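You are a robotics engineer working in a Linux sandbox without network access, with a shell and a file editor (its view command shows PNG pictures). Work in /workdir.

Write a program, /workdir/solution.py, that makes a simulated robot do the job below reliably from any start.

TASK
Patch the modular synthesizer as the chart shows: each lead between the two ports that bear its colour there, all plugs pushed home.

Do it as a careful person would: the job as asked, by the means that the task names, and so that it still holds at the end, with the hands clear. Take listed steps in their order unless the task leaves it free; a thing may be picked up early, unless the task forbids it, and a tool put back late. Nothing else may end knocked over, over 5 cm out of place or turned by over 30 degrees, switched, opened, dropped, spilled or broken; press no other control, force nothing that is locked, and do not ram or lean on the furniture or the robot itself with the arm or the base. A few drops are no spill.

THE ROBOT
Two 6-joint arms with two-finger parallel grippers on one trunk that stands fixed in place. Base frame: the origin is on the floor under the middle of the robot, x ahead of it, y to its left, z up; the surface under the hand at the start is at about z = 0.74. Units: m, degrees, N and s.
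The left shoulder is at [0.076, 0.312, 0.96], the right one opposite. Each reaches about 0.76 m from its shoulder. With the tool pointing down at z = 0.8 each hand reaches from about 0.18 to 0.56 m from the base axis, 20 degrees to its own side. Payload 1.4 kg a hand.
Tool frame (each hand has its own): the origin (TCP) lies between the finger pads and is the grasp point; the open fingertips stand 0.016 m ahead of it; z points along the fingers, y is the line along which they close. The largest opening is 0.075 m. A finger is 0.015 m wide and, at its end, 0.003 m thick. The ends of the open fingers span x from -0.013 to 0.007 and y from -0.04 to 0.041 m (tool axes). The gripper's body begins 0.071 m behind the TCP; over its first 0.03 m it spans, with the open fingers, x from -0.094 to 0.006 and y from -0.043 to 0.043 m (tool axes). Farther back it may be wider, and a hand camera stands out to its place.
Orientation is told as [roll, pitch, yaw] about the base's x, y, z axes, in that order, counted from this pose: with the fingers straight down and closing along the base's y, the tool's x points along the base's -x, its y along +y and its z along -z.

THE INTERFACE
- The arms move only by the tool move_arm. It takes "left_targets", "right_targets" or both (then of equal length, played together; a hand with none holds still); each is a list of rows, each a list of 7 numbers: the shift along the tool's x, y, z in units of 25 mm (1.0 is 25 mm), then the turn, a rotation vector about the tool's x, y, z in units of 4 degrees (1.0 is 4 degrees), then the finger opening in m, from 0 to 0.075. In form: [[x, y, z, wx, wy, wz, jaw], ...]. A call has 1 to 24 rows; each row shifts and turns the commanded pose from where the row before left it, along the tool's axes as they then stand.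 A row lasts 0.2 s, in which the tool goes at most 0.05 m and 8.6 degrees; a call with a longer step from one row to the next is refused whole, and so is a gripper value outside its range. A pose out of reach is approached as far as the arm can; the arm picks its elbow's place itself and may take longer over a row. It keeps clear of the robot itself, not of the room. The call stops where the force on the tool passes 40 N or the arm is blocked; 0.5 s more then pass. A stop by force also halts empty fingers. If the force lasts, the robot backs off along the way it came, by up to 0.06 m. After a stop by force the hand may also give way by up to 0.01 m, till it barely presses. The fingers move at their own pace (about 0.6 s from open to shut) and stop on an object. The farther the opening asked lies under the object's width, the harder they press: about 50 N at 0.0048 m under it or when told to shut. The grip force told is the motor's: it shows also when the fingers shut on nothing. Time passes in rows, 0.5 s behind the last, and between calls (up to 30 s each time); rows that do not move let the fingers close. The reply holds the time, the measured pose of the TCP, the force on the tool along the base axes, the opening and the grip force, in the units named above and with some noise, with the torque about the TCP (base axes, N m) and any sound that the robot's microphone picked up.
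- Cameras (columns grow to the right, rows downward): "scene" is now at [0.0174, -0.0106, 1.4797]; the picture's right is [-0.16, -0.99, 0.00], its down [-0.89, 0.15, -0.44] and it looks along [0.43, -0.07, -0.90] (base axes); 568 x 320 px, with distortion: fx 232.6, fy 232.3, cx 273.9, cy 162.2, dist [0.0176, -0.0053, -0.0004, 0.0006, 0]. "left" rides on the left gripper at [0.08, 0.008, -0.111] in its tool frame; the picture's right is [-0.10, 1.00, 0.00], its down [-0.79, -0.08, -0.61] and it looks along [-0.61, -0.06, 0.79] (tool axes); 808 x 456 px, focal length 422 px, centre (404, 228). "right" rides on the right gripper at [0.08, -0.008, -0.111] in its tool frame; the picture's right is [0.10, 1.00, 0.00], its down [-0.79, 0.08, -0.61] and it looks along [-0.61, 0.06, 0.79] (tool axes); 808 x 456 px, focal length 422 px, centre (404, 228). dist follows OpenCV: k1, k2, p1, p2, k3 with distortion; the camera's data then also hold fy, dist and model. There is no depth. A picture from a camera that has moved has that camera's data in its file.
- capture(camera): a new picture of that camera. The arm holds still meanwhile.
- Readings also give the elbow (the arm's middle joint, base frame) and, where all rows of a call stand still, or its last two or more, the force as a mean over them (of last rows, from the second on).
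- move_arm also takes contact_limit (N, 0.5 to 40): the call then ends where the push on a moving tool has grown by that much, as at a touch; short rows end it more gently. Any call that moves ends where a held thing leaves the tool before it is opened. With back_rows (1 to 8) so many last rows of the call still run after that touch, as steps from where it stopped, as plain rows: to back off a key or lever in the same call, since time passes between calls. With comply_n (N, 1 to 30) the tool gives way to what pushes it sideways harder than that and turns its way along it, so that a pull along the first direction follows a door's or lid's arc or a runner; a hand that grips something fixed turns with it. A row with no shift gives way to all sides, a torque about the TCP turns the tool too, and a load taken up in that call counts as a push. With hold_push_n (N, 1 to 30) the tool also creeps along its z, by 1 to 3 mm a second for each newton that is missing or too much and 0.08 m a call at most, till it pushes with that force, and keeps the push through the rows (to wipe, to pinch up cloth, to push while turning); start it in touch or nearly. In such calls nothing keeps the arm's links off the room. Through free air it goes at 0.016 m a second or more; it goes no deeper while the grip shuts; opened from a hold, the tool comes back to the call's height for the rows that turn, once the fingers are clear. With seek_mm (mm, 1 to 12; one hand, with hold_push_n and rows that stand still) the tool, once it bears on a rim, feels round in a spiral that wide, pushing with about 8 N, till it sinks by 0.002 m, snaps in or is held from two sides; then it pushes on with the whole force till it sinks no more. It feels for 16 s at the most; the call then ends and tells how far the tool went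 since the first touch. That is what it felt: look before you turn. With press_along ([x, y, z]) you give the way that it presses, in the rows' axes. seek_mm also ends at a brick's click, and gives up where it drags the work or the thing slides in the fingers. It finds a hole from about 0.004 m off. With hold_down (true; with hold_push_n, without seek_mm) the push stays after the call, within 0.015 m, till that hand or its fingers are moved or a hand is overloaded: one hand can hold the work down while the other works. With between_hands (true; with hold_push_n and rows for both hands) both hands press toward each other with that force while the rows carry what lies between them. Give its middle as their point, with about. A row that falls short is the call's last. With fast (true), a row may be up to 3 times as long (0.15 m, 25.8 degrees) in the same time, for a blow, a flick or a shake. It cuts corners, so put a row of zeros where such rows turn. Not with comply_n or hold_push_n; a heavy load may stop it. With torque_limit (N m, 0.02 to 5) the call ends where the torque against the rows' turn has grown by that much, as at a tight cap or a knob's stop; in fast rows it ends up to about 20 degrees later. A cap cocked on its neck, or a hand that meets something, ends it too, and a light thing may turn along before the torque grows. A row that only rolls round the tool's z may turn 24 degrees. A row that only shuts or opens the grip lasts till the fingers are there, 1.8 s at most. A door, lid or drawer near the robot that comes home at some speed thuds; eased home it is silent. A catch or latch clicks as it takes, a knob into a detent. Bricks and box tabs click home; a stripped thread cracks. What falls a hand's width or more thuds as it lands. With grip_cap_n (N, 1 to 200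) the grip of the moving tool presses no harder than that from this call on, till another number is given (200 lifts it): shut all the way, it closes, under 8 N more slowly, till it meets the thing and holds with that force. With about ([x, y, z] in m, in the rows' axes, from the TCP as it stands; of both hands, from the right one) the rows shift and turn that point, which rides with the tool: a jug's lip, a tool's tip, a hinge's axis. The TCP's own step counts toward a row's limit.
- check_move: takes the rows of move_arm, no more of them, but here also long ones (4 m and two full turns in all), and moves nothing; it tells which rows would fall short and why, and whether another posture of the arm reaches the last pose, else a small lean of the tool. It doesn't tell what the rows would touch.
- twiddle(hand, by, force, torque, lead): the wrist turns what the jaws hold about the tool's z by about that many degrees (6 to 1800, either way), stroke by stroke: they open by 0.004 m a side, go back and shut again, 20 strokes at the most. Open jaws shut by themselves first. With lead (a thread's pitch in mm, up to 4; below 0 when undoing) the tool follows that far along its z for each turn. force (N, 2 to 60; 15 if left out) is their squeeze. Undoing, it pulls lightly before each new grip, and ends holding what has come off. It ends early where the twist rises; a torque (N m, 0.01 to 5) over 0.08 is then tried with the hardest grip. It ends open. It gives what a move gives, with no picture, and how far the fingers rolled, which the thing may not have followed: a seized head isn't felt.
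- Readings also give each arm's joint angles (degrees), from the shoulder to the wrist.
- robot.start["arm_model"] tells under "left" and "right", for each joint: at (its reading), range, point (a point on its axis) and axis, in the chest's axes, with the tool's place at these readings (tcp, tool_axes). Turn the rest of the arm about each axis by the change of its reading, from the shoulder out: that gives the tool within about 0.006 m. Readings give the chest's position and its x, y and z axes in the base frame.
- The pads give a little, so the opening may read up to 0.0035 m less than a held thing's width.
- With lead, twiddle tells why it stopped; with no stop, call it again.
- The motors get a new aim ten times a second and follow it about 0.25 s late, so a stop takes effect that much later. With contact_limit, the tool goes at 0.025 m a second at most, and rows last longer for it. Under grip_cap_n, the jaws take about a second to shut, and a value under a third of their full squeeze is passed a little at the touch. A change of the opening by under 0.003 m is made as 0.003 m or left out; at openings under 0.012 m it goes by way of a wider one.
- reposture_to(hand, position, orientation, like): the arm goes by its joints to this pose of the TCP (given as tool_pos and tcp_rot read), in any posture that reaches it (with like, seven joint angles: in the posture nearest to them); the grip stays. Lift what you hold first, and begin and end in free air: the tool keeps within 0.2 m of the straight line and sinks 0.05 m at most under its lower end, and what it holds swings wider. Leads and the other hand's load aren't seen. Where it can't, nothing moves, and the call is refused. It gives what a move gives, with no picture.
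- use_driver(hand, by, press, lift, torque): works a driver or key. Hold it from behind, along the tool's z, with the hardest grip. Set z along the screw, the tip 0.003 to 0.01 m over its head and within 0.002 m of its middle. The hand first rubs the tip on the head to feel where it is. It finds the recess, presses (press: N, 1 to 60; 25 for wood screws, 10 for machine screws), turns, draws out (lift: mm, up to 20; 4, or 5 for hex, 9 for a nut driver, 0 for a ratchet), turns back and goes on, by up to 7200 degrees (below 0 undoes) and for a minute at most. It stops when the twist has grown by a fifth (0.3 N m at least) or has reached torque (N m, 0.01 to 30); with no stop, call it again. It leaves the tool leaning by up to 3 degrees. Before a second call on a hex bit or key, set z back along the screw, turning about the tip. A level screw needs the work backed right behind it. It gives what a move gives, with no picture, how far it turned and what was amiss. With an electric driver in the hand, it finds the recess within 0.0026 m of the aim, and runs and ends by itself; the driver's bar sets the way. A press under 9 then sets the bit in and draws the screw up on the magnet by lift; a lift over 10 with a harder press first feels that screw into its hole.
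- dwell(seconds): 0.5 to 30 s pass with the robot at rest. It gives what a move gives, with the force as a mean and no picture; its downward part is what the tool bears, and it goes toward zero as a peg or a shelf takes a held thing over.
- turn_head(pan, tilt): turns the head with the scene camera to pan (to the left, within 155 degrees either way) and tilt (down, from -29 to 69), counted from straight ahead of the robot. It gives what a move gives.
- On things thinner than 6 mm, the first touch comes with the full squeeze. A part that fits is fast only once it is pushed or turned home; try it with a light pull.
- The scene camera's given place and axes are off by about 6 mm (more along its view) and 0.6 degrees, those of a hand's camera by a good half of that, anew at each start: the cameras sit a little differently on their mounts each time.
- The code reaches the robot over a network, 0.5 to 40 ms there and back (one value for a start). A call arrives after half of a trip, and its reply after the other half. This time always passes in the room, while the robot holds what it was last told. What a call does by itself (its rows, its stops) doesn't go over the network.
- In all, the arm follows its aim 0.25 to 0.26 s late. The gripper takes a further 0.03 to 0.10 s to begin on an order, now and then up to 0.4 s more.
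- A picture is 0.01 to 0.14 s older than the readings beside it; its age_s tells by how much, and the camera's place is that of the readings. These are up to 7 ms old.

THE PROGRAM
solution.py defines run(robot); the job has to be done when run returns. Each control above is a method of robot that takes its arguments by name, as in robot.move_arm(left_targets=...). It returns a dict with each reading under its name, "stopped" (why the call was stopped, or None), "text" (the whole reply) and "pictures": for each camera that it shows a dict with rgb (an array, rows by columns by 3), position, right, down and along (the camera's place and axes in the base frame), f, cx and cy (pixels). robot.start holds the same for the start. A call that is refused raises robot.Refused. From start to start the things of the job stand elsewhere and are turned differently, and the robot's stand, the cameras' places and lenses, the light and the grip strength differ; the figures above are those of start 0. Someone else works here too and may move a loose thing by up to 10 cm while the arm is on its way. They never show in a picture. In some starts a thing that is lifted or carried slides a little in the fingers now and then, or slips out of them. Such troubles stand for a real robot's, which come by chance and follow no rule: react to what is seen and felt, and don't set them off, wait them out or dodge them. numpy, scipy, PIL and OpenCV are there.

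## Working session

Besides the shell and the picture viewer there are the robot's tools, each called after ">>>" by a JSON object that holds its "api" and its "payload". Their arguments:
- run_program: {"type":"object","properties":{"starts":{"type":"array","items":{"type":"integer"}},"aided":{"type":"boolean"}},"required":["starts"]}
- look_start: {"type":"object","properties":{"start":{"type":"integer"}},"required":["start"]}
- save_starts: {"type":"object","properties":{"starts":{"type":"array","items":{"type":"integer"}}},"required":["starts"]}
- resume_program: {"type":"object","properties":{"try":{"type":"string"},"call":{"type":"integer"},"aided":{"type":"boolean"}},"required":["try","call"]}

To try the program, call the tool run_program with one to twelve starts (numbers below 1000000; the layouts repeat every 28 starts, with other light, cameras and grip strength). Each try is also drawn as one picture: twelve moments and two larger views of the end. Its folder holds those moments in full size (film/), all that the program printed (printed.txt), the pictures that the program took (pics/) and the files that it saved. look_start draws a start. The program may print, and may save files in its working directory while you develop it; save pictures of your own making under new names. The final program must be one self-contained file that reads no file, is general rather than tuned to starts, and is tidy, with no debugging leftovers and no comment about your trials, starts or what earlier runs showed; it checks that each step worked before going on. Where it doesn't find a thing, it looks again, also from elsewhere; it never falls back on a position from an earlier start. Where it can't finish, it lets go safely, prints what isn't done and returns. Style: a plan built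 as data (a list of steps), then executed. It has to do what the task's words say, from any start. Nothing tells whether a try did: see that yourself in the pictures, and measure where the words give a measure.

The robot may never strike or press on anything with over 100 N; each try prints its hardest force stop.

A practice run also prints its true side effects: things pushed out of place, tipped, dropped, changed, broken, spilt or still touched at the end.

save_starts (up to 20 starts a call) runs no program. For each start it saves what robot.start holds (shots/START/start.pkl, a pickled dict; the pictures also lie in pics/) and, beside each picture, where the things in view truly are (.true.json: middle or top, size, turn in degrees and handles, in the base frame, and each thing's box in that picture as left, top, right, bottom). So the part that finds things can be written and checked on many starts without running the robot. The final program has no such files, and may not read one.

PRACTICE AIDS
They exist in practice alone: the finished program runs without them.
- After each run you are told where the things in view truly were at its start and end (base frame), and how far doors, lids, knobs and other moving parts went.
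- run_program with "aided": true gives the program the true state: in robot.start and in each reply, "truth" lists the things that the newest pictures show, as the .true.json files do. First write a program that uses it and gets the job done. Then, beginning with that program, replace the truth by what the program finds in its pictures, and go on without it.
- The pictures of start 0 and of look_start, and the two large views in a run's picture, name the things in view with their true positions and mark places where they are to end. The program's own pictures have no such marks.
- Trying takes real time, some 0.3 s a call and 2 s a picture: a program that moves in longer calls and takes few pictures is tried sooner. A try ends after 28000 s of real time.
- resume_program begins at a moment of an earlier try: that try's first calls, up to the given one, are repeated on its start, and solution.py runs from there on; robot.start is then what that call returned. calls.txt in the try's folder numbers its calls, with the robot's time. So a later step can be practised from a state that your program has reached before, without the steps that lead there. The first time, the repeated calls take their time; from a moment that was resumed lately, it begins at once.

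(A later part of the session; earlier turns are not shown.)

View /workdir/view/a.png

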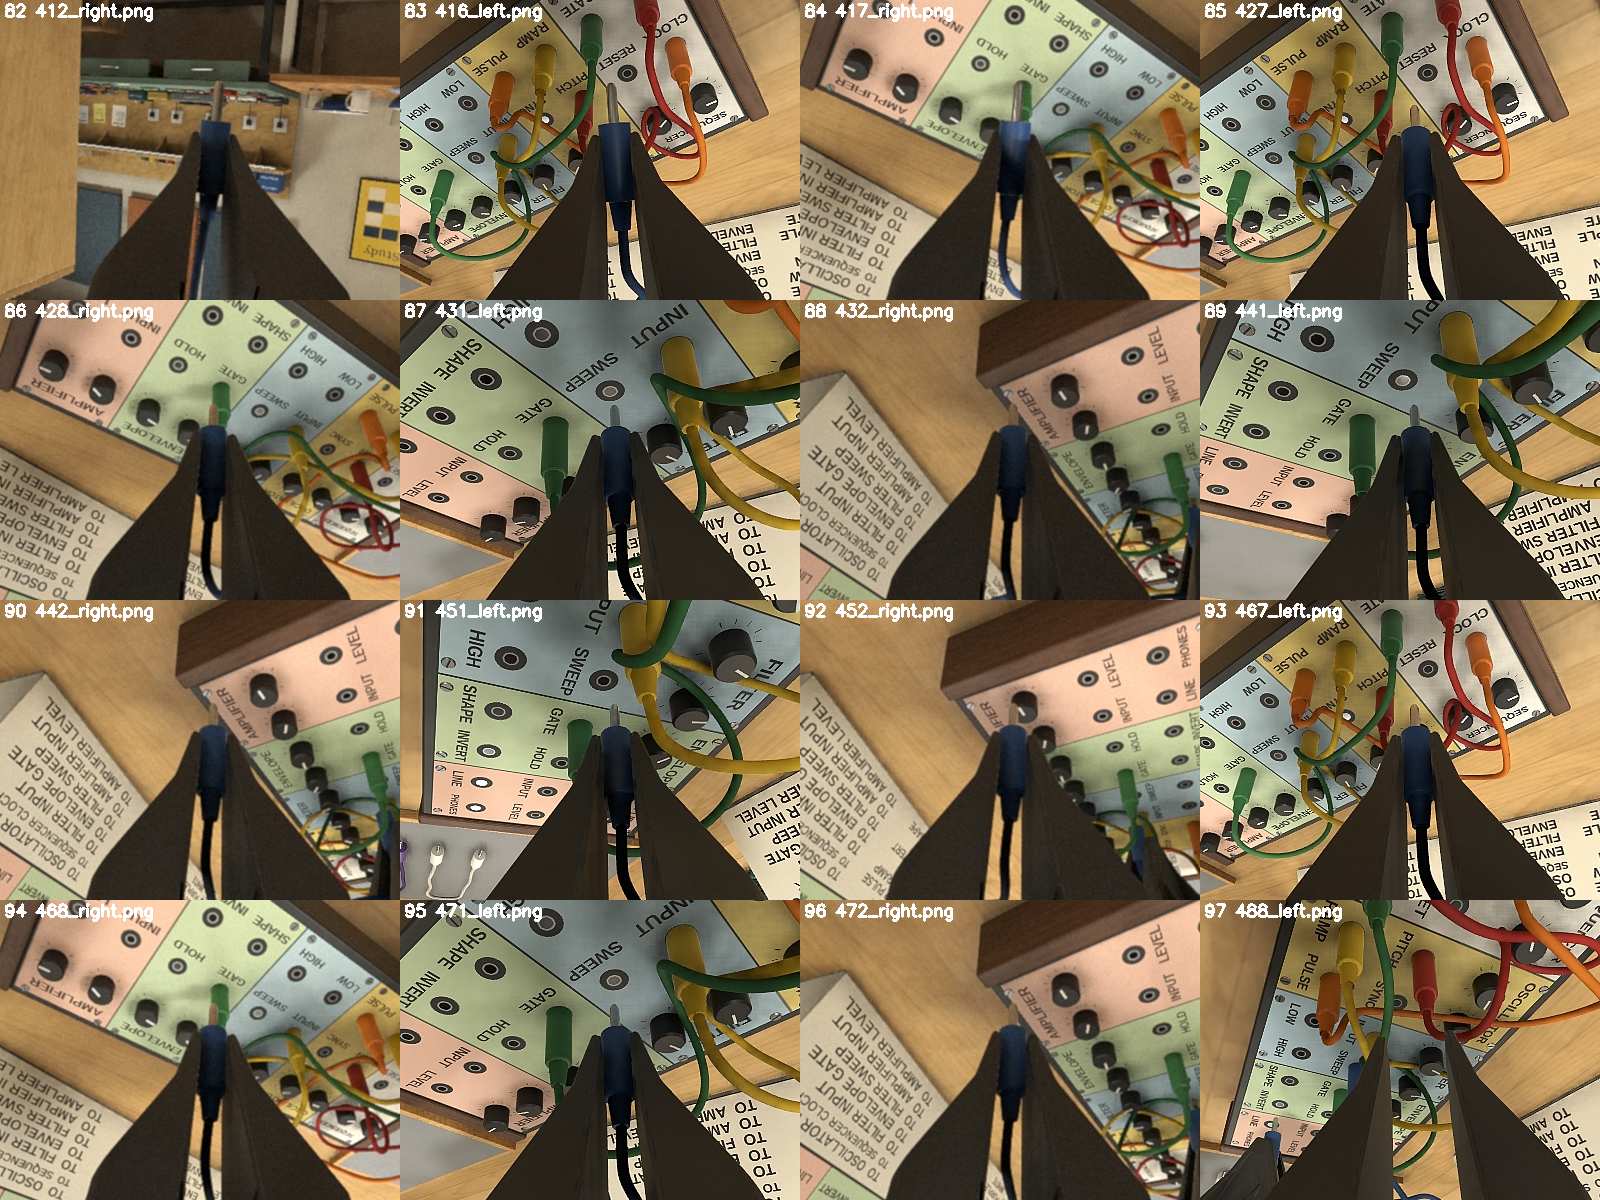

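View /workdir/view/b.png

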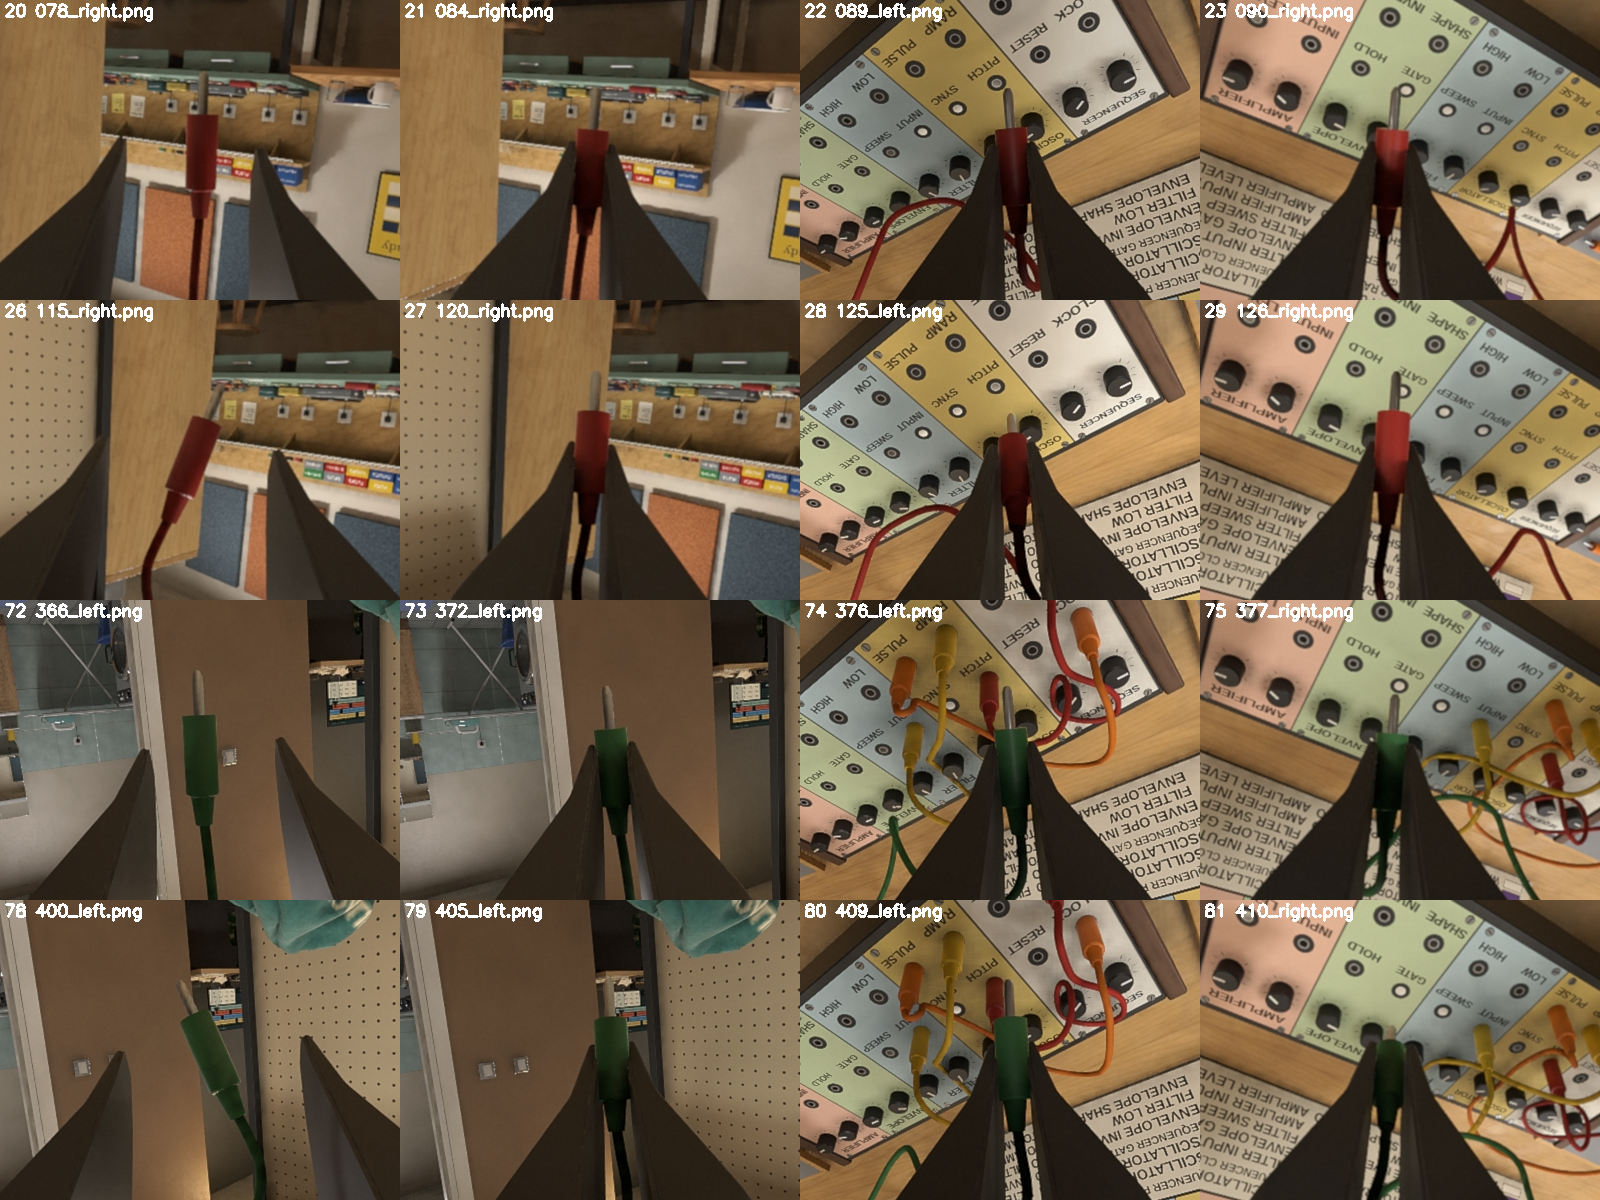

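View /workdir/view/c.png

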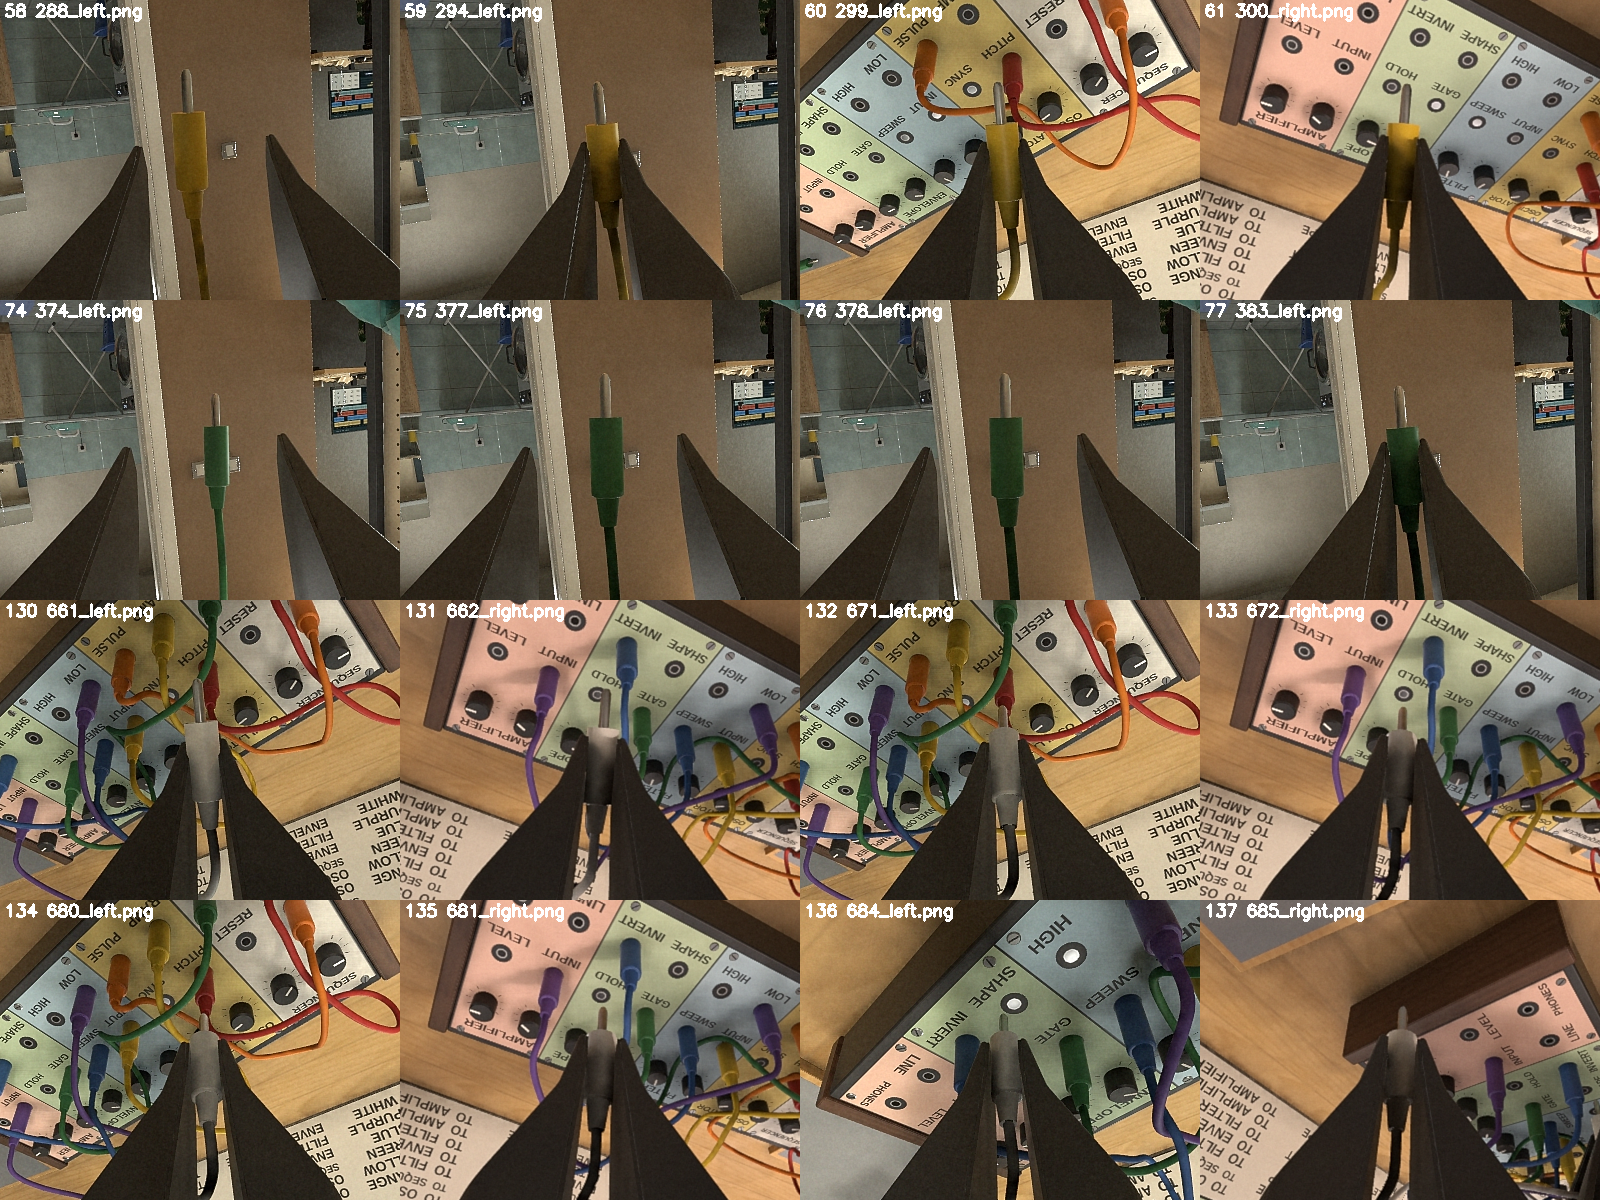

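>>> {"api": "run_program", "payload": {"starts": [308015,336021,364027,392000,420001,448002,476003,532005,560008,616011,644012,672014]}}

```text
start 308015: the program ran to its end; ended at 771 s after 608 calls; force stops 0; side effects: none; picture: runs/080_start308015/film.png
truly, at the start (base frame, m): red patch lead middle [0.315, 0.355, 0.751]; red plug middle [0.296, 0.258, 0.754], turned 31.0 degrees; red plug middle [0.334, 0.258, 0.754], turned 90.0 degrees; orange patch lead middle [0.387, 0.355, 0.751]; orange plug middle [0.368, 0.258, 0.754], turned 38.0 degrees; orange plug middle [0.406, 0.258, 0.754], turned 161.0 degrees; yellow patch lead middle [0.343, -0.362, 0.751]; yellow plug middle [0.33, -0.265, 0.754], turned 88.0 degrees; yellow plug middle [0.368, -0.267, 0.754], turned 139.0 degrees; green patch lead middle [0.412, -0.367, 0.751]; green plug middle [0.4, -0.269, 0.754], turned 160.0 degrees; green plug middle [0.438, -0.272, 0.754], turned 17.0 degrees; blue patch lead middle [0.243, 0.355, 0.751]; blue plug middle [0.224, 0.258, 0.754], turned 38.0 degrees; blue plug middle [0.262, 0.258, 0.754], turned 50.0 degrees; purple patch lead middle [0.203, -0.353, 0.751]
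truly, at the end (base frame, m): red patch lead middle [0.329, 0.133, 0.831]; red plug middle [0.303, 0.078, 0.799], turned 114.0 degrees; red plug middle [0.26, 0.135, 0.799], turned 151.0 degrees; orange patch lead middle [0.333, 0.086, 0.817]; orange plug middle [0.296, 0.139, 0.799], turned 131.0 degrees; orange plug middle [0.271, 0.044, 0.799], turned 101.0 degrees; yellow patch lead middle [0.331, 0.03, 0.823]; yellow plug middle [0.31, 0.018, 0.799], turned 45.0 degrees; yellow plug middle [0.267, 0.074, 0.799], turned 87.0 degrees; green patch lead middle [0.311, 0.015, 0.824]; green plug middle [0.317, -0.043, 0.799], turned 50.0 degrees; green plug middle [0.264, 0.104, 0.799], turned 85.0 degrees; blue patch lead middle [0.353, -0.047, 0.822]; blue plug middle [0.285, -0.078, 0.799], turned 115.0 degrees; blue plug middle [0.314, -0.013, 0.799], turned 130.0 degrees; purple patch lead middle [0.346, -0.039, 0.835]

start 336021: the program ran to its end; ended at 774 s after 592 calls; force stops 0; side effects: none; picture: runs/080_start336021/film.png
truly, at the start (base frame, m): red patch lead middle [0.38, 0.246, 0.751]; red plug middle [0.357, 0.151, 0.754], turned 29.0 degrees; red plug middle [0.395, 0.149, 0.754], turned 87.0 degrees; orange patch lead middle [0.452, 0.244, 0.751]; orange plug middle [0.429, 0.148, 0.754], turned 36.0 degrees; orange plug middle [0.467, 0.146, 0.754], turned 159.0 degrees; yellow patch lead middle [0.406, -0.466, 0.751]; yellow plug middle [0.385, -0.37, 0.754], turned 93.0 degrees; yellow plug middle [0.423, -0.37, 0.754], turned 145.0 degrees; green patch lead middle [0.476, -0.465, 0.751]; green plug middle [0.455, -0.369, 0.754], turned 166.0 degrees; green plug middle [0.493, -0.368, 0.754], turned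 22.0 degrees; blue patch lead middle [0.308, 0.25, 0.751]; blue plug middle [0.285, 0.154, 0.754], turned 35.0 degrees; blue plug middle [0.323, 0.152, 0.754], turned 47.0 degrees; purple patch lead middle [0.266, -0.47, 0.751]
truly, at the end (base frame, m): red patch lead middle [0.409, -0.001, 0.817]; red plug middle [0.35, 0.027, 0.799], turned 144.0 degrees; red plug middle [0.386, -0.034, 0.799], turned 80.0 degrees; orange patch lead middle [0.418, -0.026, 0.816]; orange plug middle [0.386, 0.027, 0.799], turned 146.0 degrees; orange plug middle [0.35, -0.064, 0.799], turned 89.0 degrees; yellow patch lead middle [0.406, -0.083, 0.823]; yellow plug middle [0.385, -0.095, 0.799], turned 38.0 degrees; yellow plug middle [0.35, -0.034, 0.799], turned 86.0 degrees; green patch lead middle [0.393, -0.095, 0.825]; green plug middle [0.385, -0.156, 0.799], turned 46.0 degrees; green plug middle [0.35, -0.003, 0.799], turned 85.0 degrees; blue patch lead middle [0.42, -0.164, 0.835]; blue plug middle [0.348, -0.186, 0.799], turned 113.0 degrees; blue plug middle [0.385, -0.126, 0.799], turned 126.0 degrees; purple patch lead middle [0.415, -0.149, 0.834]

start 364027: the program ran to its end; ended at 751 s after 585 calls; force stops 0; side effects: none; picture: runs/080_start364027/film.png
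truly, at the start (base frame, m): red patch lead middle [0.37, 0.339, 0.751]; red plug middle [0.355, 0.242, 0.754], turned 34.0 degrees; red plug middle [0.393, 0.244, 0.754], turned 92.0 degrees; orange patch lead middle [0.443, 0.342, 0.751]; orange plug middle [0.427, 0.245, 0.754], turned 41.0 degrees; orange plug middle [0.465, 0.246, 0.754], turned 164.0 degrees; yellow patch lead middle [0.391, -0.398, 0.751]; yellow plug middle [0.376, -0.301, 0.754], turned 90.0 degrees; yellow plug middle [0.414, -0.302, 0.754], turned 141.0 degrees; green patch lead middle [0.461, -0.401, 0.751]; green plug middle [0.446, -0.304, 0.754], turned 162.0 degrees; green plug middle [0.484, -0.305, 0.754], turned 19.0 degrees; blue patch lead middle [0.299, 0.337, 0.751]; blue plug middle [0.283, 0.239, 0.754], turned 40.0 degrees; blue plug middle [0.321, 0.241, 0.754], turned 52.0 degrees; purple patch lead middle [0.251, -0.393, 0.751]
truly, at the end (base frame, m): red patch lead middle [0.42, 0.066, 0.816]; red plug middle [0.369, 0.093, 0.799], turned 133.0 degrees; red plug middle [0.407, 0.033, 0.799], turned 97.0 degrees; orange patch lead middle [0.415, 0.042, 0.818]; orange plug middle [0.405, 0.094, 0.799], turned 132.0 degrees; orange plug middle [0.373, 0.001, 0.799], turned 92.0 degrees; yellow patch lead middle [0.429, -0.012, 0.824]; yellow plug middle [0.41, -0.028, 0.799], turned 44.0 degrees; yellow plug middle [0.371, 0.032, 0.799], turned 98.0 degrees; green patch lead middle [0.408, -0.029, 0.825]; green plug middle [0.413, -0.089, 0.799], turned 46.0 degrees; green plug middle [0.37, 0.062, 0.799], turned 84.0 degrees; blue patch lead middle [0.447, -0.096, 0.825]; blue plug middle [0.378, -0.121, 0.799], turned 112.0 degrees; blue plug middle [0.411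, -0.058, 0.799], turned 136.0 degrees; purple patch lead middle [0.443, -0.081, 0.84]

start 392000: the program ran to its end; ended at 724 s after 582 calls; force stops 0; side effects: none; picture: runs/080_start392000/film.png
truly, at the start (base frame, m): red patch lead middle [0.325, 0.353, 0.751]; red plug middle [0.306, 0.256, 0.754], turned 31.0 degrees; red plug middle [0.344, 0.256, 0.754], turned 89.0 degrees; orange patch lead middle [0.398, 0.353, 0.751]; orange plug middle [0.378, 0.256, 0.754], turned 38.0 degrees; orange plug middle [0.416, 0.256, 0.754], turned 161.0 degrees; yellow patch lead middle [0.36, -0.352, 0.751]; yellow plug middle [0.34, -0.256, 0.754], turned 92.0 degrees; yellow plug middle [0.378, -0.256, 0.754], turned 144.0 degrees; green patch lead middle [0.43, -0.352, 0.751]; green plug middle [0.41, -0.255, 0.754], turned 165.0 degrees; green plug middle [0.448, -0.255, 0.754], turned 21.0 degrees; blue patch lead middle [0.254, 0.353, 0.751]; blue plug middle [0.234, 0.256, 0.754], turned 37.0 degrees; blue plug middle [0.272, 0.256, 0.754], turned 50.0 degrees; purple patch lead middle [0.22, -0.353, 0.751]
truly, at the end (base frame, m): red patch lead middle [0.402, 0.122, 0.821]; red plug middle [0.366, 0.075, 0.799], turned 109.0 degrees; red plug middle [0.336, 0.139, 0.799], turned 148.0 degrees; orange patch lead middle [0.399, 0.096, 0.825]; orange plug middle [0.372, 0.136, 0.799], turned 151.0 degrees; orange plug middle [0.328, 0.048, 0.799], turned 94.0 degrees; yellow patch lead middle [0.39, 0.033, 0.824]; yellow plug middle [0.361, 0.014, 0.799], turned 35.0 degrees; yellow plug middle [0.331, 0.078, 0.799], turned 95.0 degrees; green patch lead middle [0.374, 0.017, 0.838]; green plug middle [0.355, -0.047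, 0.799], turned 26.0 degrees; green plug middle [0.334, 0.109, 0.799], turned 84.0 degrees; blue patch lead middle [0.388, -0.057, 0.824]; blue plug middle [0.316, -0.074, 0.799], turned 111.0 degrees; blue plug middle [0.358, -0.016, 0.799], turned 124.0 degrees; purple patch lead middle [0.386, -0.04, 0.846]

start 420001: the program ran to its end; ended at 742 s after 583 calls; force stops 0; side effects: none; picture: runs/080_start420001/film.png
truly, at the start (base frame, m): red patch lead middle [0.349, 0.317, 0.751]; red plug middle [0.344, 0.219, 0.754], turned 39.0 degrees; red plug middle [0.381, 0.224, 0.754], turned 97.0 degrees; orange patch lead middle [0.421, 0.327, 0.751]; orange plug middle [0.415, 0.229, 0.754], turned 46.0 degrees; orange plug middle [0.453, 0.234, 0.754], turned 169.0 degrees; yellow patch lead middle [0.392, -0.439, 0.751]; yellow plug middle [0.374, -0.343, 0.754], turned 91.0 degrees; yellow plug middle [0.412, -0.343, 0.754], turned 143.0 degrees; green patch lead middle [0.462, -0.44, 0.751]; green plug middle [0.444, -0.343, 0.754], turned 164.0 degrees; green plug middle [0.482, -0.344, 0.754], turned 20.0 degrees; blue patch lead middle [0.278, 0.308, 0.751]; blue plug middle [0.273, 0.209, 0.754], turned 46.0 degrees; blue plug middle [0.31, 0.214, 0.754], turned 58.0 degrees; purple patch lead middle [0.252, -0.438, 0.751]
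truly, at the end (base frame, m): red patch lead middle [0.42, 0.052, 0.817]; red plug middle [0.367, 0.082, 0.799], turned 136.0 degrees; red plug middle [0.399, 0.019, 0.799], turned 88.0 degrees; orange patch lead middle [0.429, 0.025, 0.818]; orange plug middle [0.403, 0.08, 0.799], turned 128.0 degrees; orange plug middle [0.361, -0.009, 0.799], turned 77.0 degrees; yellow patch lead middle [0.423, -0.024, 0.825]; yellow plug middle [0.395, -0.042, 0.799], turned 43.0 degrees; yellow plug middle [0.363, 0.021, 0.799], turned 91.0 degrees; green patch lead middle [0.401, -0.042, 0.826]; green plug middle [0.391, -0.103, 0.799], turned 26.0 degrees; green plug middle [0.365, 0.051, 0.799], turned 84.0 degrees; blue patch lead middle [0.426, -0.108, 0.823]; blue plug middle [0.353, -0.131, 0.799], turned 105.0 degrees; blue plug middle [0.393, -0.073, 0.799], turned 149.0 degrees; purple patch lead middle [0.424, -0.1, 0.837]

start 448002: the program ran to its end; ended at 729 s after 572 calls; force stops 0; side effects: none; picture: runs/080_start448002/film.png
truly, at the start (base frame, m): red patch lead middle [0.383, 0.348, 0.751]; red plug middle [0.345, 0.258, 0.754], turned 19.0 degrees; red plug middle [0.382, 0.25, 0.754], turned 78.0 degrees; orange patch lead middle [0.455, 0.334, 0.751]; orange plug middle [0.416, 0.243, 0.754], turned 26.0 degrees; orange plug middle [0.453, 0.235, 0.754], turned 149.0 degrees; yellow patch lead middle [0.389, -0.452, 0.751]; yellow plug middle [0.382, -0.354, 0.754], turned 85.0 degrees; yellow plug middle [0.42, -0.358, 0.754], turned 136.0 degrees; green patch lead middle [0.458, -0.461, 0.751]; green plug middle [0.451, -0.362, 0.754], turned 157.0 degrees; green plug middle [0.489, -0.367, 0.754], turned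 14.0 degrees; blue patch lead middle [0.314, 0.364, 0.751]; blue plug middle [0.275, 0.273, 0.754], turned 26.0 degrees; blue plug middle [0.312, 0.265, 0.754], turned 38.0 degrees; purple patch lead middle [0.25, -0.435, 0.751]
truly, at the end (base frame, m): red patch lead middle [0.417, 0.051, 0.819]; red plug middle [0.366, 0.083, 0.799], turned 153.0 degrees; red plug middle [0.397, 0.019, 0.799], turned 95.0 degrees; orange patch lead middle [0.406, 0.027, 0.814]; orange plug middle [0.402, 0.08, 0.799], turned 135.0 degrees; orange plug middle [0.359, -0.008, 0.799], turned 96.0 degrees; yellow patch lead middle [0.413, -0.027, 0.821]; yellow plug middle [0.392, -0.042, 0.799], turned 48.0 degrees; yellow plug middle [0.361, 0.022, 0.799], turned 86.0 degrees; green patch lead middle [0.41, -0.036, 0.833]; green plug middle [0.387, -0.103, 0.799], turned 47.0 degrees; green plug middle [0.364, 0.052, 0.799], turned 85.0 degrees; blue patch lead middle [0.42, -0.108, 0.824]; blue plug middle [0.348, -0.13, 0.799], turned 116.0 degrees; blue plug middle [0.39, -0.072, 0.799], turned 131.0 degrees; purple patch lead middle [0.417, -0.097, 0.844]

start 476003: the program ran to its end; ended at 123 s after 86 calls; force stops 0; side effects: none; picture: runs/080_start476003/film.png
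truly, at the start (base frame, m): red patch lead middle [0.393, 0.347, 0.751]; red plug middle [0.358, 0.255, 0.754], turned 21.0 degrees; red plug middle [0.395, 0.249, 0.754], turned 79.0 degrees; orange patch lead middle [0.465, 0.334, 0.751]; orange plug middle [0.429, 0.242, 0.754], turned 28.0 degrees; orange plug middle [0.466, 0.236, 0.754], turned 151.0 degrees; yellow patch lead middle [0.401, -0.407, 0.751]; yellow plug middle [0.382, -0.311, 0.754], turned 92.0 degrees; yellow plug middle [0.42, -0.311, 0.754], turned 143.0 degrees; green patch lead middle [0.471, -0.407, 0.751]; green plug middle [0.452, -0.31, 0.754], turned 164.0 degrees; green plug middle [0.49, -0.31, 0.754], turned 21.0 degrees; blue patch lead middle [0.323, 0.36, 0.751]; blue plug middle [0.287, 0.268, 0.754], turned 27.0 degrees; blue plug middle [0.324, 0.262, 0.754], turned 39.0 degrees; purple patch lead middle [0.261, -0.407, 0.751]
truly, at the end (base frame, m): red patch lead middle [0.393, 0.347, 0.751]; red plug middle [0.358, 0.255, 0.754], turned 21.0 degrees; red plug middle [0.395, 0.249, 0.754], turned 79.0 degrees; orange patch lead middle [0.465, 0.334, 0.751]; orange plug middle [0.429, 0.242, 0.754], turned 28.0 degrees; orange plug middle [0.466, 0.236, 0.754], turned 151.0 degrees; yellow patch lead middle [0.401, -0.407, 0.751]; yellow plug middle [0.382, -0.311, 0.754], turned 92.0 degrees; yellow plug middle [0.42, -0.311, 0.754], turned 143.0 degrees; green patch lead middle [0.471, -0.407, 0.751]; green plug middle [0.452, -0.31, 0.754], turned 164.0 degrees; green plug middle [0.49, -0.31, 0.754], turned 21.0 degrees; blue patch lead middle [0.323, 0.36, 0.751]; blue plug middle [0.287, 0.268, 0.754], turned 27.0 degrees; blue plug middle [0.324, 0.262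, 0.754], turned 39.0 degrees; purple patch lead middle [0.261, -0.407, 0.751]
Could not read the chart: the chart cannot be read.
Not patched: any lead

start 532005: the program ran to its end; ended at 725 s after 581 calls; force stops 0; side effects: none; picture: runs/080_start532005/film.png
truly, at the start (base frame, m): red patch lead middle [0.375, 0.355, 0.751]; red plug middle [0.349, 0.26, 0.754], turned 27.0 degrees; red plug middle [0.387, 0.257, 0.754], turned 85.0 degrees; orange patch lead middle [0.448, 0.349, 0.751]; orange plug middle [0.421, 0.254, 0.754], turned 34.0 degrees; orange plug middle [0.459, 0.251, 0.754], turned 157.0 degrees; yellow patch lead middle [0.399, -0.413, 0.751]; yellow plug middle [0.374, -0.318, 0.754], turned 95.0 degrees; yellow plug middle [0.412, -0.315, 0.754], turned 147.0 degrees; green patch lead middle [0.469, -0.409, 0.751]; green plug middle [0.444, -0.313, 0.754], turned 168.0 degrees; green plug middle [0.482, -0.311, 0.754], turned 25.0 degrees; blue patch lead middle [0.304, 0.361, 0.751]; blue plug middle [0.278, 0.265, 0.754], turned 33.0 degrees; blue plug middle [0.315, 0.263, 0.754], turned 45.0 degrees; purple patch lead middle [0.26, -0.422, 0.751]
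truly, at the end (base frame, m): red patch lead middle [0.391, 0.051, 0.817]; red plug middle [0.338, 0.078, 0.799], turned 155.0 degrees; red plug middle [0.372, 0.016, 0.799], turned 98.0 degrees; orange patch lead middle [0.4, 0.024, 0.815]; orange plug middle [0.374, 0.077, 0.799], turned 136.0 degrees; orange plug middle [0.334, -0.013, 0.799], turned 97.0 degrees; yellow patch lead middle [0.39, -0.029, 0.821]; yellow plug middle [0.369, -0.045, 0.799], turned 48.0 degrees; yellow plug middle [0.336, 0.017, 0.799], turned 70.0 degrees; green patch lead middle [0.388, -0.04, 0.837]; green plug middle [0.367, -0.106, 0.799], turned 32.0 degrees; green plug middle [0.337, 0.048, 0.799], turned 103.0 degrees; blue patch lead middle [0.403, -0.108, 0.821]; blue plug middle [0.33, -0.135, 0.799], turned 116.0 degrees; blue plug middle [0.368, -0.075, 0.799], turned 134.0 degrees; purple patch lead middle [0.4, -0.096, 0.833]

start 560008: the program ran to its end; ended at 745 s after 586 calls; force stops 0; side effects: none; picture: runs/080_start560008/film.png
truly, at the start (base frame, m): red patch lead middle [0.36, 0.347, 0.751]; red plug middle [0.346, 0.249, 0.754], turned 34.0 degrees; red plug middle [0.384, 0.251, 0.754], turned 92.0 degrees; orange patch lead middle [0.433, 0.35, 0.751]; orange plug middle [0.418, 0.253, 0.754], turned 41.0 degrees; orange plug middle [0.456, 0.254, 0.754], turned 164.0 degrees; yellow patch lead middle [0.39, -0.416, 0.751]; yellow plug middle [0.368, -0.32, 0.754], turned 94.0 degrees; yellow plug middle [0.406, -0.319, 0.754], turned 145.0 degrees; green patch lead middle [0.46, -0.414, 0.751]; green plug middle [0.438, -0.318, 0.754], turned 166.0 degrees; green plug middle [0.476, -0.316, 0.754], turned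 23.0 degrees; blue patch lead middle [0.289, 0.344, 0.751]; blue plug middle [0.274, 0.246, 0.754], turned 40.0 degrees; blue plug middle [0.312, 0.248, 0.754], turned 52.0 degrees; purple patch lead middle [0.25, -0.42, 0.751]
truly, at the end (base frame, m): red patch lead middle [0.421, 0.055, 0.816]; red plug middle [0.364, 0.081, 0.799], turned 150.0 degrees; red plug middle [0.4, 0.019, 0.799], turned 80.0 degrees; orange patch lead middle [0.411, 0.029, 0.815]; orange plug middle [0.4, 0.081, 0.799], turned 129.0 degrees; orange plug middle [0.364, -0.011, 0.799], turned 96.0 degrees; yellow patch lead middle [0.422, -0.031, 0.823]; yellow plug middle [0.4, -0.041, 0.799], turned 32.0 degrees; yellow plug middle [0.364, 0.019, 0.799], turned 88.0 degrees; green patch lead middle [0.406, -0.041, 0.826]; green plug middle [0.4, -0.103, 0.799], turned 31.0 degrees; green plug middle [0.364, 0.05, 0.799], turned 95.0 degrees; blue patch lead middle [0.435, -0.103, 0.824]; blue plug middle [0.364, -0.133, 0.799], turned 111.0 degrees; blue plug middle [0.4, -0.072, 0.799], turned 132.0 degrees; purple patch lead middle [0.425, -0.1, 0.822]

start 616011: the program ran to its end; ended at 725 s after 573 calls; force stops 0; side effects: none; picture: runs/080_start616011/film.png
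truly, at the start (base frame, m): red patch lead middle [0.383, 0.328, 0.751]; red plug middle [0.355, 0.234, 0.754], turned 25.0 degrees; red plug middle [0.392, 0.23, 0.754], turned 83.0 degrees; orange patch lead middle [0.456, 0.32, 0.751]; orange plug middle [0.426, 0.226, 0.754], turned 32.0 degrees; orange plug middle [0.464, 0.222, 0.754], turned 155.0 degrees; yellow patch lead middle [0.407, -0.427, 0.751]; yellow plug middle [0.377, -0.333, 0.754], turned 98.0 degrees; yellow plug middle [0.415, -0.329, 0.754], turned 150.0 degrees; green patch lead middle [0.477, -0.419, 0.751]; green plug middle [0.447, -0.325, 0.754], turned 171.0 degrees; green plug middle [0.485, -0.321, 0.754], turned 28.0 degrees; blue patch lead middle [0.313, 0.336, 0.751]; blue plug middle [0.283, 0.241, 0.754], turned 32.0 degrees; blue plug middle [0.321, 0.237, 0.754], turned 44.0 degrees; purple patch lead middle [0.268, -0.443, 0.751]
truly, at the end (base frame, m): red patch lead middle [0.398, 0.057, 0.818]; red plug middle [0.35, 0.093, 0.799], turned 132.0 degrees; red plug middle [0.373, 0.026, 0.799], turned 94.0 degrees; orange patch lead middle [0.401, 0.025, 0.82]; orange plug middle [0.385, 0.086, 0.799], turned 133.0 degrees; orange plug middle [0.332, 0.003, 0.799], turned 97.0 degrees; yellow patch lead middle [0.383, -0.02, 0.82]; yellow plug middle [0.362, -0.033, 0.799], turned 46.0 degrees; yellow plug middle [0.338, 0.033, 0.799], turned 66.0 degrees; green patch lead middle [0.385, -0.027, 0.835]; green plug middle [0.35, -0.093, 0.799], turned 44.0 degrees; green plug middle [0.344, 0.063, 0.799], turned 83.0 degrees; blue patch lead middle [0.383, -0.104, 0.823]; blue plug middle [0.309, -0.117, 0.799], turned 113.0 degrees; blue plug middle [0.356, -0.063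, 0.799], turned 152.0 degrees; purple patch lead middle [0.382, -0.088, 0.846]

start 644012: the program ran to its end; ended at 730 s after 572 calls; force stops 0; side effects: none; picture: runs/080_start644012/film.png
truly, at the start (base frame, m): red patch lead middle [0.377, 0.319, 0.751]; red plug middle [0.355, 0.223, 0.754], turned 29.0 degrees; red plug middle [0.393, 0.222, 0.754], turned 88.0 degrees; orange patch lead middle [0.449, 0.317, 0.751]; orange plug middle [0.427, 0.221, 0.754], turned 36.0 degrees; orange plug middle [0.465, 0.22, 0.754], turned 159.0 degrees; yellow patch lead middle [0.387, -0.409, 0.751]; yellow plug middle [0.362, -0.314, 0.754], turned 95.0 degrees; yellow plug middle [0.4, -0.311, 0.754], turned 147.0 degrees; green patch lead middle [0.457, -0.405, 0.751]; green plug middle [0.432, -0.309, 0.754], turned 168.0 degrees; green plug middle [0.47, -0.307, 0.754], turned 25.0 degrees; blue patch lead middle [0.306, 0.322, 0.751]; blue plug middle [0.283, 0.226, 0.754], turned 36.0 degrees; blue plug middle [0.321, 0.225, 0.754], turned 48.0 degrees; purple patch lead middle [0.247, -0.417, 0.751]
truly, at the end (base frame, m): red patch lead middle [0.432, 0.07, 0.819]; red plug middle [0.371, 0.089, 0.799], turned 146.0 degrees; red plug middle [0.402, 0.025, 0.799], turned 79.0 degrees; orange patch lead middle [0.425, 0.033, 0.823]; orange plug middle [0.407, 0.086, 0.799], turned 132.0 degrees; orange plug middle [0.363, -0.002, 0.799], turned 92.0 degrees; yellow patch lead middle [0.414, -0.02, 0.823]; yellow plug middle [0.396, -0.036, 0.799], turned 53.0 degrees; yellow plug middle [0.366, 0.028, 0.799], turned 85.0 degrees; green patch lead middle [0.411, -0.034, 0.836]; green plug middle [0.391, -0.097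, 0.799], turned 31.0 degrees; green plug middle [0.368, 0.058, 0.799], turned 85.0 degrees; blue patch lead middle [0.426, -0.104, 0.827]; blue plug middle [0.353, -0.124, 0.799], turned 122.0 degrees; blue plug middle [0.394, -0.066, 0.799], turned 127.0 degrees; purple patch lead middle [0.424, -0.091, 0.841]

start 672014: the program ran to its end; ended at 734 s after 574 calls; force stops 0; side effects: none; picture: runs/080_start672014/film.png
truly, at the start (base frame, m): red patch lead middle [0.334, 0.328, 0.751]; red plug middle [0.35, 0.231, 0.754], turned 51.0 degrees; red plug middle [0.386, 0.244, 0.754], turned 110.0 degrees; orange patch lead middle [0.402, 0.353, 0.751]; orange plug middle [0.418, 0.256, 0.754], turned 58.0 degrees; orange plug middle [0.453, 0.269, 0.754], turned -179.0 degrees; yellow patch lead middle [0.405, -0.416, 0.751]; yellow plug middle [0.379, -0.321, 0.754], turned 96.0 degrees; yellow plug middle [0.417, -0.319, 0.754], turned 148.0 degrees; green patch lead middle [0.475, -0.411, 0.751]; green plug middle [0.449, -0.316, 0.754], turned 169.0 degrees; green plug middle [0.487, -0.313, 0.754], turned 25.0 degrees; blue patch lead middle [0.267, 0.304, 0.751]; blue plug middle [0.282, 0.207, 0.754], turned 58.0 degrees; blue plug middle [0.318, 0.22, 0.754], turned 70.0 degrees; purple patch lead middle [0.266, -0.427, 0.751]
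truly, at the end (base frame, m): red patch lead middle [0.422, 0.05, 0.818]; red plug middle [0.366, 0.075, 0.799], turned 143.0 degrees; red plug middle [0.403, 0.015, 0.799], turned 97.0 degrees; orange patch lead middle [0.411, 0.024, 0.815]; orange plug middle [0.402, 0.076, 0.799], turned 134.0 degrees; orange plug middle [0.367, -0.016, 0.799], turned 108.0 degrees; yellow patch lead middle [0.424, -0.033, 0.823]; yellow plug middle [0.404, -0.046, 0.799], turned 45.0 degrees; yellow plug middle [0.367, 0.014, 0.799], turned 85.0 degrees; green patch lead middle [0.411, -0.047, 0.826]; green plug middle [0.405, -0.107, 0.799], turned 29.0 degrees; green plug middle [0.367, 0.045, 0.799], turned 84.0 degrees; blue patch lead middle [0.439, -0.116, 0.824]; blue plug middle [0.369, -0.138, 0.799], turned 115.0 degrees; blue plug middle [0.404, -0.077, 0.799], turned 131.0 degrees; purple patch lead middle [0.436, -0.099, 0.835]
```

```bash
cd /workdir; ls runs/080_start476003/pics/*.png | sed 's/.*\///' | tr '\n' ' '; python3 - <<'EOF'
import glob,cv2,numpy as np
d='runs/080_start476003'
num=lambda f:int(f.split('/')[-1].split('_')[0])
fs=[f for f in sorted(glob.glob(d+'/pics/*.png'),key=num) if 'scene' not in f][-6:]
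ims=[]
for f in fs:
    im=cv2.imread(f); cv2.putText(im,f.split('/')[-1],(4,16),0,.55,(255,255,255),2); ims.append(im)
cv2.imwrite('view/a.png',np.vstack([np.hstack(ims[i:i+2]) for i in range(0,6,2)]))
EOF
cat lib.py | head -40
```

```text
000_left.png 000_right.png 000_scene.png 003_scene.png 007_right.png 010_right.png 014_right.png 017_right.png 021_right.png 026_left.png 029_left.png 033_left.png 036_left.png 040_left.png 045_right.png 054_left.png 061_scene.png 064_right.png 071_scene.png 075_left.png 082_scene.png 085_right.png 092_scene.png 095_left.png import glob, pickle
src = ''.join(open(f).read() for f in sorted(glob.glob('/workdir/src/*.py'))) + open('/workdir/dev.py').read()
exec(src)
LOG = print
def KEEP(*a): pass
np.set_printoptions(precision=3, suppress=True, linewidth=170)
class Fake:
    Refused = Exception; start = None
def make_view(rgb, pose, f, c, dist):
    d = dict(rgb=rgb, right=pose[:3, 0], down=pose[:3, 1], along=pose[:3, 2], position=pose[:3, 3], f=f[0], fy=f[1], cx=c[0] + .5, cy=c[1] + .5)
    if dist is not None: d['dist'] = dist
    return View(d)
def load_view(path):
    d = pickle.load(open(path, 'rb'))
    if isinstance(d, tuple): return make_view(*d[:5])
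    v = make_view(cv2.imdecode(d['jpg'], 1)[..., ::-1], d['pose'], d['f'], d['c'], d['dist']); v.cast = d['cast']; v.meta = d
    return v
def old_job(s):
    st = pickle.load(open(f'/workdir/runs/024_start{s}/ck_survey.pkl', 'rb')); r = Fake(); r.start = st['start']; job = Job(r); rig = job.rig; rig.reply = st['reply']
    for h in rig.hands: h.link.__dict__.update(st['hands'][h.name][2]); h.commanded = h.told
    rig.calibration.__dict__.update(st['cal']); rig.panel.__dict__.update(st['panel'])
    v = load_view(f'/workdir/runs/024_start{s}/scene.pkl'); rig.chart = stood_on_table(find_chart(v)[1], v.pose[:3, 3])
    return job
```

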